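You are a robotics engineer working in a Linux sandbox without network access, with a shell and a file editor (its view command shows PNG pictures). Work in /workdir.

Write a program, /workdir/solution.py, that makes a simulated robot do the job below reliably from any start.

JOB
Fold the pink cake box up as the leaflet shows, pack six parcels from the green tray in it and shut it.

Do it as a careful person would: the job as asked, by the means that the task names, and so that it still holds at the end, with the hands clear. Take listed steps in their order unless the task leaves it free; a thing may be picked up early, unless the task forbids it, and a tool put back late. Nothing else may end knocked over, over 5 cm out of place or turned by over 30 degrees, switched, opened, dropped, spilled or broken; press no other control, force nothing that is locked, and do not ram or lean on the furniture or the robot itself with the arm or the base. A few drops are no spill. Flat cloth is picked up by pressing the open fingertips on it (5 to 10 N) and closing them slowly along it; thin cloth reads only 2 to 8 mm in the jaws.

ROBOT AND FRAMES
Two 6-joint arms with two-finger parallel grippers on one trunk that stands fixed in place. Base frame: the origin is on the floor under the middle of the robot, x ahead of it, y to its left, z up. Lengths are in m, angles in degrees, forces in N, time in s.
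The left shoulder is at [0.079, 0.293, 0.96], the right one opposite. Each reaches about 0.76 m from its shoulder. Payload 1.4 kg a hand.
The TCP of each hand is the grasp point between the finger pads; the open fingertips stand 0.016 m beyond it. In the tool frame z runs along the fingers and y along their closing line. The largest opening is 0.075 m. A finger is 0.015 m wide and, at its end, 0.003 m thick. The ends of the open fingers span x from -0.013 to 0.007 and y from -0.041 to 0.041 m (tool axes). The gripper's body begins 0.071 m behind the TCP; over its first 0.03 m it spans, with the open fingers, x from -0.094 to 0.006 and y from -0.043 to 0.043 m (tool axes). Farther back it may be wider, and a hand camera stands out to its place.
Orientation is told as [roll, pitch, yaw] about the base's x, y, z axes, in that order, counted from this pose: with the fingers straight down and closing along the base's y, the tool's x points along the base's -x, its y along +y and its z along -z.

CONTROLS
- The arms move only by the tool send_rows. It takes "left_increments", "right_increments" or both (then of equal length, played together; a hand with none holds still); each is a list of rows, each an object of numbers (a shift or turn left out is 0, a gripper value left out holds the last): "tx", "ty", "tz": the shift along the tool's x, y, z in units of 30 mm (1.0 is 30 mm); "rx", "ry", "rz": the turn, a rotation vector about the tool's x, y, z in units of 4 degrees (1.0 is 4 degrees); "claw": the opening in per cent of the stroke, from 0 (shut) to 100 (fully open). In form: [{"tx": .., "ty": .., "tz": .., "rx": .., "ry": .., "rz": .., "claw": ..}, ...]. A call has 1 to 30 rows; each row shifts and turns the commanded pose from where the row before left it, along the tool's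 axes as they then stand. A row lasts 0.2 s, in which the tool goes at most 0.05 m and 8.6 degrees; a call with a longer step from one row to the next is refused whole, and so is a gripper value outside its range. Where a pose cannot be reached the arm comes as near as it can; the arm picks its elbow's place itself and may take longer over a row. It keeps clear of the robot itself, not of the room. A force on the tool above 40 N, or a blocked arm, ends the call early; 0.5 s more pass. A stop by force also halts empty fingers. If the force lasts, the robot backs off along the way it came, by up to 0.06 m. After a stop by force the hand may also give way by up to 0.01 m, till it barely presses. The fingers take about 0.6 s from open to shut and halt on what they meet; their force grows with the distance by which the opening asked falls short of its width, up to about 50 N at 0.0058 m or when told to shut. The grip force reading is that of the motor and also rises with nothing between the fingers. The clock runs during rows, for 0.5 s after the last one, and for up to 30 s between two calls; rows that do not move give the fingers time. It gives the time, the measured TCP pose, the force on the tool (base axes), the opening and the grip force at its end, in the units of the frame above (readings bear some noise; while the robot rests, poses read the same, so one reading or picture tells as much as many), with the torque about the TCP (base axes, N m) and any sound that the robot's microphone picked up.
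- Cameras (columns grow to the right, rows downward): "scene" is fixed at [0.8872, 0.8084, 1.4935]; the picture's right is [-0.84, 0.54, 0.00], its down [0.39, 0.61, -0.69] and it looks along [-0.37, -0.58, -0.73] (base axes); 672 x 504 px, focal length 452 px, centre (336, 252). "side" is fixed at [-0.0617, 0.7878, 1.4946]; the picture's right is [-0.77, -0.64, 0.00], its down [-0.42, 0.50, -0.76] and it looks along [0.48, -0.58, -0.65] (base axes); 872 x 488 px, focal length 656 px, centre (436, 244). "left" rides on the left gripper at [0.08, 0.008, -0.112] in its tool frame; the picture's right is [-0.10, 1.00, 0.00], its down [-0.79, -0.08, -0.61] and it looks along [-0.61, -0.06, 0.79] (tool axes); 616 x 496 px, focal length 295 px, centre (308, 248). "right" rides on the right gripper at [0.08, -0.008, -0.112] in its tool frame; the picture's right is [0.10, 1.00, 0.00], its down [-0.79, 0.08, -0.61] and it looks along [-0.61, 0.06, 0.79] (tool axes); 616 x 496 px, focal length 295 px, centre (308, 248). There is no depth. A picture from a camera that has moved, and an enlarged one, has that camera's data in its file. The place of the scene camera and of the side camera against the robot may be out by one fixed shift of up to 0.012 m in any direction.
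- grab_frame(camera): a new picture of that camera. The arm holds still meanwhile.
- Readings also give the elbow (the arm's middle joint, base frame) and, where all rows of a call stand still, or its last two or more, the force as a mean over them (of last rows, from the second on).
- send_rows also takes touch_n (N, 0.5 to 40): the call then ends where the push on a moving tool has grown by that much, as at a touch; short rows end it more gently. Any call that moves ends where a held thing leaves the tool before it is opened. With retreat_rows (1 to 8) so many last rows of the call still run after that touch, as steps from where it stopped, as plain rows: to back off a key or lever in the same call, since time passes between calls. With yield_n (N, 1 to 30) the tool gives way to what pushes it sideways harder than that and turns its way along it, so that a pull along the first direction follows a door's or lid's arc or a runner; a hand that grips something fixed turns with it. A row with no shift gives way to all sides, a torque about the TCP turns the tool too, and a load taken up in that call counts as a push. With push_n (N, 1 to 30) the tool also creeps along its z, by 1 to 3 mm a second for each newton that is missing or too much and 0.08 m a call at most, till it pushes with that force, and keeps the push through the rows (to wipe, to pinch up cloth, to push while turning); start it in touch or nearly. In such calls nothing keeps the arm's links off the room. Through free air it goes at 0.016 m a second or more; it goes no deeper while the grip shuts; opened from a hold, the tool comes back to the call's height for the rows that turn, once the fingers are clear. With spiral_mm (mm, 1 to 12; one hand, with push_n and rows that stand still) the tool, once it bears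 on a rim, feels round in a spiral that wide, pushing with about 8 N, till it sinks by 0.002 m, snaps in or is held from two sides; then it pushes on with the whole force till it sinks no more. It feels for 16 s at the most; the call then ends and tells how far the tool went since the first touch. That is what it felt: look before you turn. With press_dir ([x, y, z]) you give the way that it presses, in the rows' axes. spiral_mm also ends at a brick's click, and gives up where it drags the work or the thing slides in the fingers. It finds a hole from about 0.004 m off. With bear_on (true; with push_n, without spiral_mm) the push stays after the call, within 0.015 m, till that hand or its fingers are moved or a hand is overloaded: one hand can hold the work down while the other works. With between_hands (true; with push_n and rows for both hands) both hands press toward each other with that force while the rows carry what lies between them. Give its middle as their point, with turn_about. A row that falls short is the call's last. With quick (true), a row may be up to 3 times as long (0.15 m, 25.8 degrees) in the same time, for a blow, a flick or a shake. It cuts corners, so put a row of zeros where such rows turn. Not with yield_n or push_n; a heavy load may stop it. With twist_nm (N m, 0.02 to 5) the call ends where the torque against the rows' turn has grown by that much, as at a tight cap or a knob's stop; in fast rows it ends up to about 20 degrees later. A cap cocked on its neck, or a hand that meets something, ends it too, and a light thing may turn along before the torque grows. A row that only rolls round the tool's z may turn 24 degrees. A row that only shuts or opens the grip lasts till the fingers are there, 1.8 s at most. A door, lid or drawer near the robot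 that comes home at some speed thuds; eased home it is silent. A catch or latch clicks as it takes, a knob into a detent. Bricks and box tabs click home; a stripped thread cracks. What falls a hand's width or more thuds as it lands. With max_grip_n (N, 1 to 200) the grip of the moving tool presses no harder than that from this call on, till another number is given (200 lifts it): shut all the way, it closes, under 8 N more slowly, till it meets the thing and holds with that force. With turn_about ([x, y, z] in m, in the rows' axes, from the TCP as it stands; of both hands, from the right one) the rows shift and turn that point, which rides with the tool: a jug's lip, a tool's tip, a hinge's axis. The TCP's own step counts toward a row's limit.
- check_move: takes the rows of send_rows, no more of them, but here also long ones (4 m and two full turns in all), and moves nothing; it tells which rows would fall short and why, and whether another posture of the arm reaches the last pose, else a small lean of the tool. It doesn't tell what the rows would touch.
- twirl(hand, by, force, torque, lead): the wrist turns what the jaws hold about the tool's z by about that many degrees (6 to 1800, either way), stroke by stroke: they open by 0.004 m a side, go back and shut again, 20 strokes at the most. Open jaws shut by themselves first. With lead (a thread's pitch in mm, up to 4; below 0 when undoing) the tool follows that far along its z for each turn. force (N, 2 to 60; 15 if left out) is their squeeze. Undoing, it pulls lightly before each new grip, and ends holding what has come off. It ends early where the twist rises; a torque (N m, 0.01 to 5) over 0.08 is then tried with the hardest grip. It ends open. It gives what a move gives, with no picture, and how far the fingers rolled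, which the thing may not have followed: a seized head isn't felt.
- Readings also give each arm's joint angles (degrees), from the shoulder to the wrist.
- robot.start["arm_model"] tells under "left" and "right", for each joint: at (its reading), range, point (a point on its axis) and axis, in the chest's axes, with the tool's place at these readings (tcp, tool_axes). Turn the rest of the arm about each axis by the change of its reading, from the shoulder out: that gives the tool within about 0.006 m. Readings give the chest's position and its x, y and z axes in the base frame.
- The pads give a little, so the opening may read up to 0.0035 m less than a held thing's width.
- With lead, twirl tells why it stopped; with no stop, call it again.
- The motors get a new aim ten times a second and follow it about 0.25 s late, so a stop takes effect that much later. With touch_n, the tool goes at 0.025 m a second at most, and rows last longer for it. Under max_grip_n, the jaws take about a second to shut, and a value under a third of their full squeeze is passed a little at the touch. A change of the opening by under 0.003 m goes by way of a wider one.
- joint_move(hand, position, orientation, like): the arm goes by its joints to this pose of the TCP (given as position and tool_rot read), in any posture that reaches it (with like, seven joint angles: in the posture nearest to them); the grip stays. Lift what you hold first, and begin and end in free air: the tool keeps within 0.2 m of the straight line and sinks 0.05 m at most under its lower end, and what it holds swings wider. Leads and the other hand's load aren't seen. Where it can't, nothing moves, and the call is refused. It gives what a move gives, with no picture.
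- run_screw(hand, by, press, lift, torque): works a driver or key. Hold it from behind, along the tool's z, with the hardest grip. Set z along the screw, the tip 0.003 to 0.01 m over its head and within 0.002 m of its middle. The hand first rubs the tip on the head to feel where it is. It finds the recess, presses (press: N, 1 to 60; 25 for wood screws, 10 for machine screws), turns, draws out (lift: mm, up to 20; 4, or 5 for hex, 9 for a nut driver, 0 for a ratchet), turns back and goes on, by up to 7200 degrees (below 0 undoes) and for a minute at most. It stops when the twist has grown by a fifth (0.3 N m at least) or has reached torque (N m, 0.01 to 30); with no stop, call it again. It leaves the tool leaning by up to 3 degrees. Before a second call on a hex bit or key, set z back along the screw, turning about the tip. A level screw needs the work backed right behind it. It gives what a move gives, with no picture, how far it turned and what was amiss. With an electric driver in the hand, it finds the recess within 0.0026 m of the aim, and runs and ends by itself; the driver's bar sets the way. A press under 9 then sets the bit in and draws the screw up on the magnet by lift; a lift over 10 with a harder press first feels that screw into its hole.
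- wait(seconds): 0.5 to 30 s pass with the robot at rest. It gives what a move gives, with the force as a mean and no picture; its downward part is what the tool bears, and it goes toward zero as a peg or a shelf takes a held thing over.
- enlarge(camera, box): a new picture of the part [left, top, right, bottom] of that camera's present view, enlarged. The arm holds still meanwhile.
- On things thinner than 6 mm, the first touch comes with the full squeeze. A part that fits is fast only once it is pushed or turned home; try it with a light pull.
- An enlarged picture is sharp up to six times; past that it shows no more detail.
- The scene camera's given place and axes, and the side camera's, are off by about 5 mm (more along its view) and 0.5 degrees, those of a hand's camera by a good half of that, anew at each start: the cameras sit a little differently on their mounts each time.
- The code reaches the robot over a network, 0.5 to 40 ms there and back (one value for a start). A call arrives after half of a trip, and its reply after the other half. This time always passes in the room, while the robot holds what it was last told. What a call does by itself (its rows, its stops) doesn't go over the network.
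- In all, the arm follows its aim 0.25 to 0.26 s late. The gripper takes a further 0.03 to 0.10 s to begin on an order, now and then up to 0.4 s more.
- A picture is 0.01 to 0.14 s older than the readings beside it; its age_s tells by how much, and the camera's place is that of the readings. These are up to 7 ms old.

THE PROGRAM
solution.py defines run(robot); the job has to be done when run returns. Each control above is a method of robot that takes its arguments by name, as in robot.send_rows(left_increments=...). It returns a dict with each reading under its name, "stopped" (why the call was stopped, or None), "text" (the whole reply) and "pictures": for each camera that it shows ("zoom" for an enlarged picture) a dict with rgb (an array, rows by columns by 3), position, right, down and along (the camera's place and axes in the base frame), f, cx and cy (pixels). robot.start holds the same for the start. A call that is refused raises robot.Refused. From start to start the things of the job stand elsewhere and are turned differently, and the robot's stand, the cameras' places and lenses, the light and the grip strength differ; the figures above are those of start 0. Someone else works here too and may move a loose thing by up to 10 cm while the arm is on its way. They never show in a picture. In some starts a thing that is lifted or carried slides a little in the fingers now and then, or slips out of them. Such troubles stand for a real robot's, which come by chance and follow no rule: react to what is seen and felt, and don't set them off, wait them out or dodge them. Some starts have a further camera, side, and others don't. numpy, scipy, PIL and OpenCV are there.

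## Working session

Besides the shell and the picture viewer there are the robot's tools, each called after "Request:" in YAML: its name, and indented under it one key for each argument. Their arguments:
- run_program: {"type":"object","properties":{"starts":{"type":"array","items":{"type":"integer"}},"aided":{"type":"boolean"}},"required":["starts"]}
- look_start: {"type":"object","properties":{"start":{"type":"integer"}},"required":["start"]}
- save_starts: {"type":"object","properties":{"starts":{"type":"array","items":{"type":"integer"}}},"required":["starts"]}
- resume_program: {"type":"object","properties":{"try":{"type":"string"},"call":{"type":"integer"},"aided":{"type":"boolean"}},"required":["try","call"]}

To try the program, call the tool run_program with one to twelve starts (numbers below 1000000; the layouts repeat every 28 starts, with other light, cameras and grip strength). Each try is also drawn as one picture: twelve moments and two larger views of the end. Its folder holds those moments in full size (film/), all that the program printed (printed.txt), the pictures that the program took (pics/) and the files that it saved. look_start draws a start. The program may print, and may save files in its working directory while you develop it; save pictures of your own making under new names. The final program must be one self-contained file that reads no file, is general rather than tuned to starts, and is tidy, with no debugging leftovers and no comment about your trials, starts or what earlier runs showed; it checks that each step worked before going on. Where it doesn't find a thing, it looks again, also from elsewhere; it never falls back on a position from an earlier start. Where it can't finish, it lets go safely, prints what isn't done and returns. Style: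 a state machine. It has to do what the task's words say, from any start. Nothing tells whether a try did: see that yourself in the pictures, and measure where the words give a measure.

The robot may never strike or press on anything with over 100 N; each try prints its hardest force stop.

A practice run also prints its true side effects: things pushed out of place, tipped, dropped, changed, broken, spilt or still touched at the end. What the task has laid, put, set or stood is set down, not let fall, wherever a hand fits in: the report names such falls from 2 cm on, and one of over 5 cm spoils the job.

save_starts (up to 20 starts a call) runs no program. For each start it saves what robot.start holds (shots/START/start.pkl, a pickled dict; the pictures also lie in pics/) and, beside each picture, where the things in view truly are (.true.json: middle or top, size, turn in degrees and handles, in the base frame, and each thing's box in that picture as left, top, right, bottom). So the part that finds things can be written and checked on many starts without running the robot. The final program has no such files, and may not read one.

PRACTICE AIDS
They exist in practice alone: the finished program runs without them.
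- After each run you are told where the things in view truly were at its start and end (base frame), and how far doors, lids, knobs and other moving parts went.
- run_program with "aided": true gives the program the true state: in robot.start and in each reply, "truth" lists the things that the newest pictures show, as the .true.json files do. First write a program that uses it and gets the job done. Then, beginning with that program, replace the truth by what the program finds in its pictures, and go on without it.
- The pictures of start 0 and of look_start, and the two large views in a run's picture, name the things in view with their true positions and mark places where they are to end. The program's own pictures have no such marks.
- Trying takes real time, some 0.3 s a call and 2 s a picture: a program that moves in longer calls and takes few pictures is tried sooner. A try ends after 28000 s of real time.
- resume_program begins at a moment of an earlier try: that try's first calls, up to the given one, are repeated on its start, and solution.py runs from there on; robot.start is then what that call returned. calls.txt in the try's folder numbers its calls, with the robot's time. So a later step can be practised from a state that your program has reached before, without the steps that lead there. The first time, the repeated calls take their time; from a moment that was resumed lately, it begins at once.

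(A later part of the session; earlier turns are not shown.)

```bash
cd /workdir && wc -l src/*
```

```text
    68 src/1_basics.py
    92 src/2_box.py
   215 src/3_arm.py
   475 src/4_sight.py
   162 src/5_finding.py
   332 src/6_motion.py
   586 src/7_folds.py
   247 src/8_lid.py
   166 src/9_parcels.py
   408 src/9z_job.py
  2751 total
## Context 9 (06:55)
Design: canonical fold pose; LEFT arm always places parcels, right only relays to table in front of the box; hover look before every op; summed angle profiles (hand + scene zoom).
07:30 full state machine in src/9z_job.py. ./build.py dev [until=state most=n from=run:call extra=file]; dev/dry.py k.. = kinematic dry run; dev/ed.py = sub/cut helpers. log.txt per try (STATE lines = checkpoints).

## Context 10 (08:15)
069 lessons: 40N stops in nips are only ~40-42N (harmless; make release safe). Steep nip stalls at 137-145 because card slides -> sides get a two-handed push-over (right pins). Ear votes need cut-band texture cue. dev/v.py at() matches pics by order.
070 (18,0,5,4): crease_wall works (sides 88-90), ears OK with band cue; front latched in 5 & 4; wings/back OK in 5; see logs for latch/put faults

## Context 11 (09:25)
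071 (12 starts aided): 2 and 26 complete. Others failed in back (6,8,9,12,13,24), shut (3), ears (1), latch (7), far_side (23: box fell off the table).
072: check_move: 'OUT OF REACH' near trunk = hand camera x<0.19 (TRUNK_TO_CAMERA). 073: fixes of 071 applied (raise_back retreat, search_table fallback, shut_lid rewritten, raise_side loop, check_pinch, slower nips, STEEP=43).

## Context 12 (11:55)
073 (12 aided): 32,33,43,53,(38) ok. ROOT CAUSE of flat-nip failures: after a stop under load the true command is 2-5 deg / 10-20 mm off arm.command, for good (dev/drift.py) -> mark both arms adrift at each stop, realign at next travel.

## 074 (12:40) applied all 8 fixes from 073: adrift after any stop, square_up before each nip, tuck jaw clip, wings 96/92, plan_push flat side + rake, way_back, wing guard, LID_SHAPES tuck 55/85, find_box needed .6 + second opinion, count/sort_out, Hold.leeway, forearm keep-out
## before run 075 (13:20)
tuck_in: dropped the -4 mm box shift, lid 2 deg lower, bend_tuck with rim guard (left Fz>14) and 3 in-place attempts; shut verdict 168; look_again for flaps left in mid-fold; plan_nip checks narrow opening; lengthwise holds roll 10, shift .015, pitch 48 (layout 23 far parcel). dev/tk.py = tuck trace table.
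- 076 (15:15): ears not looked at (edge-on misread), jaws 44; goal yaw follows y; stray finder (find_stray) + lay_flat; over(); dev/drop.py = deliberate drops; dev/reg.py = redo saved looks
```

```bash
cd /workdir && cat src/9z_job.py
```

```text
# ---------------------------------------------------------------- the job
PATIENCE = 8
EARS = ['near front ear', 'far front ear', 'far back ear', 'near back ear']
VIEWPOINTS = {'left': [mm(-90, 40, 280), mm(-110, 0, 210), mm(-40, 130, 210), mm(-40, -40, 190)],
              'right': [mm(-60, -170, 270), mm(-90, -130, 210), mm(0, -190, 200), mm(-40, -100, 190)]}
PACKING = 'count', 'lay_flat', 'take', 'put'
# What is left to do when a state does not get through.
STEPS = {'survey': 'find the box', 'calibrate': 'find the box', 'near_side': 'fold the side walls', 'far_side': 'fold the side walls',
         'ears': 'fold the ears in', 'front': 'fold the front wall', 'latch': 'lock the inner wall', 'lid_flaps': 'fold the lid\'s flaps',
         'back': 'fold the back wall', **dict.fromkeys(PACKING, 'pack the parcels'), 'shut': 'shut the lid'}


class Job:
    """The state machine: each state is a method that does a step, checks it and names the next state."""

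    def __init__(self, robot):
        self.world = World(robot.start)
        self.mover = Mover(robot, self.world)
        self.state, self.interrupted, self.setbacks = 'survey', None, Counter()
        self.tray = self.hold = self.stray = None
        self.turned_ears, self.waiting, self.packed = set(), [], set()

    def step(self):
        try:
            self.state = getattr(self, self.state)()
        except (Trouble, self.mover.robot.Refused) as trouble:
            if self.state in ('give_up', 'leave'):
                self.state = 'leave' if self.state == 'give_up' else 'done'
                return
            if self.state != 'recover':
                self.interrupted = self.state
            self.setbacks[self.interrupted] += 1
            self.state = 'recover' if self.setbacks[self.interrupted] <= PATIENCE else 'give_up'
            print(f'Trying to {STEPS[self.interrupted]}: {trouble}')

    # -------- finding things
    def survey(self):
        """Find the blank, the tray and the table's edge roughly; at a second try, from other places."""
        world, mover, tries = self.world, self.mover, sum(self.setbacks.values())
        views = {camera: View(world, camera, picture) for camera, picture in mover.robot.start['pictures'].items()}
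        if tries:
            for hand, y in (('left', 0.2), ('right', -0.2)):
                table = level_grid((0.3, y - 0.2), (0.65, y + 0.25), 0.1, TABLE).reshape(-1, 3)
                views[hand] = mover.peer(hand, np.array([0.3, y * (0.8 + 0.3 * (tries % 3)), TABLE + 0.36]), table)
            views['scene'] = mover.view('scene')
        own = [views[camera] for camera in ('scene', 'left', 'right')]
        (place, yaw, blank_match), (*self.tray, tray_match) = find_blank(own), find_tray(own)
        if min(blank_match, tray_match) < 0.5:
            raise Trouble('the blank or the tray is not to be seen')
        world.box_lie = *place[:2], yaw
        world.box_may_move(0.015, 4)
        world.study(views['scene'], 0, WIDE_REACHES)
        edge = find_table_edge([view for view in views.values() if view.arm is None], place)
        world.table_edge = place[0] - 0.14 if edge is None else edge
        self.mark_tray()
        free = max(world.outline()[:, 0].max(), self.tray[0][0] + 0.15, 0.59) + 0.02
        leaning = about([0, 1, 0], 27)
        world.blocks['beyond'] = np.array([free, 0, TABLE]) + leaning @ [0.3, 0, 0], leaning, np.array([0.3, 1, 0.5])
        return 'calibrate'

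    def mark_tray(self):
        place, yaw = self.tray
        self.world.blocks['tray'] = np.r_[place[:2], TABLE], about(UP, yaw), np.r_[TRAY[:2] / 2, 0.023]

    def calibrate(self):
        """Pictures of the flat blank in unlike postures tell how each arm differs from its readings."""
        world, mover = self.world, self.mover
        for hand, eyes in VIEWPOINTS.items():
            mover.park(OTHER[hand])
            tools, good = [], 0
            for eye in eyes:
                view = mover.peer(hand, world.box_place + eye, world.in_room(EDGE_PLACE[::8]), tools, STROKE)
                tools.append(mover.aim(hand)[1])
                if good < 2:
                    world.fit_fingertips(view)
                good += world.study(view, 0, WIDE_REACHES, max(7 - 4 * good, 0))
            if good < 3:
                raise Trouble(f'the {hand} hand does not see the blank well')
        self.see_tray()
        mover.park('right')
        return 'near_side'

    def see_tray(self):
        view = self.peer_at('right', self.tray[0], 0.13)
        *tray, match = find_tray([view])
        if match > 0.6:
            self.tray = tray
        self.mark_tray()

    def peer_at(self, hand, middle, reach, unlike=()):
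        """A picture of the table's top about a point."""
        targets = level_grid(middle[:2] - reach, middle[:2] + 1.1 * reach, reach / 2, TABLE).reshape(-1, 3)
        eye = np.r_[middle[:2] - 0.04 * unit((middle - self.world.arms[hand].points[0])[:2]), TABLE + 0.17 + reach]
        return self.mover.peer(hand, eye, targets, unlike, 0.)

    def find_box(self):
        """Look where the box was; if it is not there, where the scene camera shows the most pink."""
        world, mover, lie, tools = self.world, self.mover, self.world.box_lie, []
        for height in (0.37, 0.4, 0.34, 0.42):
            view = mover.peer('left', world.in_room([-0.08, 0.04, height]), world.outline(), tools)
            tools.append(mover.aim('left')[1])
            if world.study(view, 0.12, needed=0.6):
                return mover.second_opinion()
            if len(tools) == 2:
                mover.park('left')
                world.search_table(mover.view('scene'))
                if lies_apart(lie, world.box_lie, 0.25, 90):
                    world.box_lie = lie
        world.box_lie = lie
        raise Trouble('the box is not to be found')

    # -------- folding
    @property
    def working_x(self):
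        return max(0.4, self.world.table_edge + 0.093)

    def misplaced(self, goal, distance, degrees):
        return lies_apart(self.world.box_lie, goal, distance, degrees) or self.world.box_lie[0] < self.world.table_edge + 0.078

    def square_up(self):
        """Bring the box to where both arms work on it best; after a setback more exactly, and then to a slightly different place."""
        world, setbacks = self.world, self.setbacks[self.state]
        goal = np.array([0.4, 0.22, -8]) + (self.working_x - 0.4) * np.array([1, 0.4, -120])
        goal += (clear_of_tray(world, goal, 0.04) - goal)[1] * np.array([0, 1, -90])
        goal = clear_of_tray(world, goal + (setbacks > 1) * np.array([0, 0.015, -6 * (-1) ** setbacks]), 0.04)
        if self.misplaced(goal, *((0.012, 3) if setbacks else (0.02, 5))):
            self.mover.park('right')
            slide_box(self.mover, goal)

    def draw_near(self):
        """The same for a blank that has no wall yet to be taken by."""
        for _ in range(4):
            _, y, yaw = self.world.box_lie
            goal = clear_of_tray(self.world, np.array([self.working_x, np.clip(y, 0.2, 0.3), yaw]), 0.02)
            if self.misplaced(goal, 0.025, 5):
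                drag_blank(self.mover, goal)

    def near_side(self):
        self.raise_side('near', self.draw_near)
        return 'far_side'

    def far_side(self):
        self.raise_side('far', self.square_up)
        return 'ears'

    def raise_side(self, wall, place_box):
        """A side wall that leans outward would hold its ears too high for the front wall to close over them."""
        world = self.world
        if world.angles[wall] > 60:
            look_again(self.mover, wall)
        for _ in range(8):
            if world.angles[wall] >= 84:
                return world.expect(wall, world.angles[wall], 2)
            if wall == 'far' or world.angles[wall] < 8:
                place_box()
            if world.angles[wall] < 36:
                nip(self.mover, wall, fold_for(81))
            else:
                crease_wall(self.mover, wall, 21 if world.angles[wall] < 72 else 24)
        raise Trouble(f'the {wall} wall does not stay upright')

    def fold_flap(self, hinge, rest, least):
        """Nip a flap till it rests at the least angle; a stubborn one is allowed to fall short by a little."""
        world, goal, firm_nips = self.world, fold_for(rest), 0
        if world.angles[hinge] > STEEP:
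            self.square_up()
            look_again(self.mover, hinge)
        for _ in range(12):
            before = world.angles[hinge]
            if before > least - 2 * max(firm_nips - 1, 0):
                return world.expect(hinge, before, 2)
            self.square_up()
            nip(self.mover, hinge, goal)
            if before > STEEP and world.angles[hinge] > 72:
                goal, firm_nips = goal + 0.8 * (fold_for(rest) - fold_for(world.angles[hinge])), firm_nips + 1
        raise Trouble(f'the {hinge} flap does not stay up')

    def ears(self):
        for ear in EARS * 3:
            if ear not in self.turned_ears:
                self.square_up()
                turn_ear(self.mover, ear)
                if self.world.angles[ear] > 72:
                    self.turned_ears.add(ear)
        if len(self.turned_ears) < len(EARS):
            raise Trouble('an ear does not stay in')
        for ear in EARS:
            self.world.expect(ear, self.world.angles[ear], 2)
        return 'front'

    def front(self):
        """Raise the edge of the inner wall, and lift the whole front by it."""
        world, mover = self.world, self.mover
        if world.angles['front'] < 30:
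            if world.angles['front'] < 6:
                self.fold_flap('inner', 40, 8)
            self.square_up()
            lift_front(mover)
        if world.angles['front'] < 30:
            raise Trouble('the front does not stay up')
        return 'latch'

    def latch(self):
        """Each of the two tabs clicks as it goes home; a front that stands by itself is trusted only after more tries."""
        world, mover = self.world, self.mover
        if world.angles['front'] < 30:
            return 'front'
        if world.angles['front'] < 84:
            mover.clicks = 0
        if mover.clicks < 2:
            if self.setbacks['latch']:
                self.square_up()
            try:
                comb = roll_front(mover, propping_steps if world.angles['rim'] + world.angles['inner'] > 70 else rolling_steps)
                press_rim(mover, comb)
                mover.park('right')
                release_front(mover, comb.section)
            finally:
                world.loosen_together(('front', 'rim', 'inner'), FRONT_SHAPES)
            mover.look('left')
        if world.angles['front'] < 84 or mover.clicks < 2 and self.setbacks['latch'] < 2:
            raise Trouble('the tabs are not in their slots')
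        for hinge, angle in zip(('front', 'rim', 'inner'), LATCHED):
            world.expect(hinge, angle, 1)
        return 'lid_flaps'

    def lid_flaps(self):
        """The wings must lean in, or they would come down on the side walls; the tuck must not, for it holds the lid shut."""
        for hinge, rest, least in (('near wing', 96, 92), ('far wing', 96, 92), ('tuck', 64, 45)):
            self.fold_flap(hinge, rest, least)
        return 'back'

    def back(self):
        world, mover = self.world, self.mover
        self.square_up()
        if lid_slope(world) < 11:
            lift_lid(mover)
        if lid_slope(world) < 11:
            raise Trouble('the lid does not stay off the table')
        raise_back(mover)
        self.find_box()
        if lid_slope(world) < 33 or world.angles['back'] < 20:
            raise Trouble('the back wall does not stay up')
        world.expect('back', world.angles['back'], 5)
        return 'count'

    # -------- packing
    def level_at(self, place):
        """The height of the middle of a parcel that lies here: in the box, on the tray or on the bare table."""
        on_tray = (np.abs((place - self.tray[0]) @ about(UP, self.tray[1]))[:2] < TRAY[:2] / 2).all()
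        return np.r_[place[:2], PARCEL_LEVEL if on_tray or self.in_box(place) else TABLE + PARCEL[2] / 2]

    def in_box(self, place):
        return (np.abs(self.world.in_box(place)[:2]) < 0.09).all()

    def spot(self, k):
        return Parcel(self.level_at(self.world.in_room(SPOTS[k])), self.world.box_lie[2] + 90)

    def mark_parcels(self, but=None):
        world = self.world
        others = [self.spot(k) for k in self.packed] + [parcel for parcel in self.waiting if parcel is not but]
        world.blocks = {'beyond': world.blocks['beyond'], **dict(enumerate(map(parcel_block, others)))}

    def sort_out(self, sightings):
        """The packed spots at which a parcel is seen; and the other parcels, the surest first, each with whether it is sure."""
        seen, others = set(), []
        for place, yaw, quality in sorted(sightings, key=lambda sighting: -sighting[2]):
            there = {k for k in self.packed if np.linalg.norm(place - self.spot(k).place) < 0.018}
            seen |= there
            if not there and all(np.linalg.norm(place - parcel.place) > 0.025 for parcel, _ in others):
                free = not any(overlaps(place, parcel) for parcel in [*map(self.spot, self.packed), *(parcel for parcel, _ in others)])
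                others.append((Parcel(self.level_at(place), yaw), quality * free))
        return seen, [(parcel, quality > 0.85) for parcel, quality in sorted(others, key=lambda other: -other[1])]

    def count(self):
        """Find the six parcels: those that were set down on their spots in the box are packed, the others wait."""
        world, mover, views, sightings = self.world, self.mover, [], []
        places = [('right', self.tray[0], 0.15), ('right', (2 * self.tray[0] + world.in_room(RELAY)) / 3, 0.2),
                  ('left', world.in_room(RELAY / 2), 0.15), ('left', world.box_place, 0.08)]
        if self.packed:
            places.insert(0, places.pop())
        tools = {'left': [], 'right': []}
        for hand, middle, reach in places * 2:
            mover.park(OTHER[hand])
            views.append(self.peer_at(hand, middle, reach, tools[hand]))
            tools[hand].append(mover.aim(hand)[1])
            sightings += find_parcels(views[-1], np.r_[middle[:2], PARCEL_LEVEL], reach + 0.06)
            seen, others = self.sort_out(sightings)
            sure = sum(is_sure for _, is_sure in others)
            if len(seen) + sure * (self.interrupted not in PACKING) >= len(SPOTS):
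                break
        else:
            self.check_lying(views, [*map(self.spot, seen), *(parcel for parcel, _ in others)])
        self.packed -= set(list(self.packed - seen)[:max(len(self.packed) + sure - len(SPOTS), 0)])
        self.waiting = [parcel for parcel, _ in others[:len(SPOTS) - len(self.packed)]]
        if len(self.packed) == len(SPOTS):
            return 'shut'
        if not self.waiting:
            raise Trouble('a parcel is not to be found')
        return 'take'

    def check_lying(self, views, parcels):
        """A parcel that has slipped may lean or stand on end; it is then missed, or the least sure of those found."""
        world, known = self.world, parcels[:len(SPOTS) - 1]
        ends = np.array([self.tray[0], world.box_place])[:, :2]
        low, high = np.maximum(ends.min(0) - 0.16, [world.table_edge + 0.01, -1]), ends.max(0) + 0.16
        grid = np.vstack([level_grid(low, high, 0.006, TABLE + height) for height in (0.012, 0.03)])
        if stray := find_stray(views, list(map(parcel_block, known)), grid):
            self.stray, self.waiting = stray, known
            raise Trouble('a parcel does not lie flat')

    def lay_flat(self):
        world, stray, self.stray = self.world, self.stray, None
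        self.mark_parcels()
        spots = [world.in_room(RELAY + mm(x, -10, 0)) for x in (0, 60, -40)]
        spot = max(spots, key=lambda spot: min([0.08] + [np.linalg.norm(parcel.place - spot) for parcel in self.waiting]))
        for hand in ('left', 'right'):
            if plan := plan_righting(world, hand, *stray, spot):
                self.mover.park(OTHER[hand])
                right_parcel(self.mover, hand, *plan)
                return 'count'
        raise Trouble('a parcel cannot be laid flat')

    def goal_for(self, hold):
        """Where a hand sets its parcel down: the left one in the box, the right one within the left one's reach."""
        world = self.world
        if hold.hand == 'left':
            free = [k for k in range(len(SPOTS)) if k not in self.packed]
            return next((self.spot(k) for k in free if plan_put(world, self.spot(k), Hold('left'), 0)), self.spot(free[0]))
        place = self.level_at(world.in_room(RELAY))
        away = place - world.arms['right'].points[0]
        return Parcel(place, np.degrees(np.arctan2(away[1], away[0])) + 90 * hold.lengthwise)

    def take(self):
        """The left hand takes a parcel that it reaches with ease; else the right one fetches one for it."""
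        world = self.world
        self.waiting.sort(key=lambda parcel: np.linalg.norm(parcel.place - world.box_place))
        for (hand, reach, pivot), parcel in product((('left', 0.5, 12), ('right', 0.8, 24), ('left', 0.65, 24)), self.waiting):
            self.mark_parcels(parcel)
            near = np.linalg.norm((parcel.place - world.arms[hand].points[1])[:2]) < reach
            if near and (hold := plan_hold(world, hand, parcel, self.goal_for, pivot)):
                self.mover.park(OTHER[hand])
                self.waiting = [other for other in self.waiting if other is not parcel]
                self.hold = take_parcel(self.mover, parcel, hold)
                return 'put'
        raise Trouble('no parcel can be taken')

    def put(self):
        world, mover, hold = self.world, self.mover, self.hold
        self.mark_parcels()
        goal = self.goal_for(hold)
        put_parcel(mover, goal, hold)
        self.hold = None
        if hold.hand == 'right':
            self.waiting.append(goal)
            return 'take'
        self.packed.add(min(range(len(SPOTS)), key=lambda k: np.linalg.norm(self.spot(k).place - goal.place)))
        return 'take' if self.waiting and len(self.packed) < len(SPOTS) else 'count'

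    # -------- shutting, and leaving off
    def shut(self):
        world, mover = self.world, self.mover
        self.mark_tray()
        mover.park('right')
        shut_lid(mover)
        mover.park('right')
        world.loosen_together(('back', 'lid', 'tuck'), LID_SHAPES)
        self.find_box()
        if world.angles['back'] + world.angles['lid'] < 168:
            raise Trouble('the lid does not stay down')
        return 'leave'

    def recover(self):
        """Let go, find the box again and take up the step that was interrupted."""
        mover = self.mover
        if self.hold and not has_parcel(mover, self.hold.hand):
            self.hold = None
        for hand in ('right', 'left'):
            mover.let_go(hand, bool(self.hold) and self.hold.hand == hand)
        if self.interrupted in ('survey', 'calibrate'):
            return 'survey'
        mover.withdraw()
        self.find_box()
        if self.interrupted in PACKING:
            return 'put' if self.hold else 'lay_flat' if self.stray else 'count'
        return self.interrupted

    def give_up(self):
        steps = list(dict.fromkeys(STEPS.values()))
        print('Not done:', ', '.join(steps[steps.index(STEPS[self.interrupted]):]))
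        if self.hold:
            hand, pose = self.hold.hand, self.mover.aim(self.hold.hand)
            self.mover.play({hand: self.mover.along_lines(hand, [raised(pose, TABLE + 0.015 - pose[0][2])])}, touch_n=12)
        return 'leave'

    def leave(self):
        for hand in ('right', 'left'):
            self.mover.let_go(hand)
            self.mover.park(hand, STROKE)
        return 'done'


def run(robot):
    job = Job(robot)
    while job.state != 'done':
        job.step()
```

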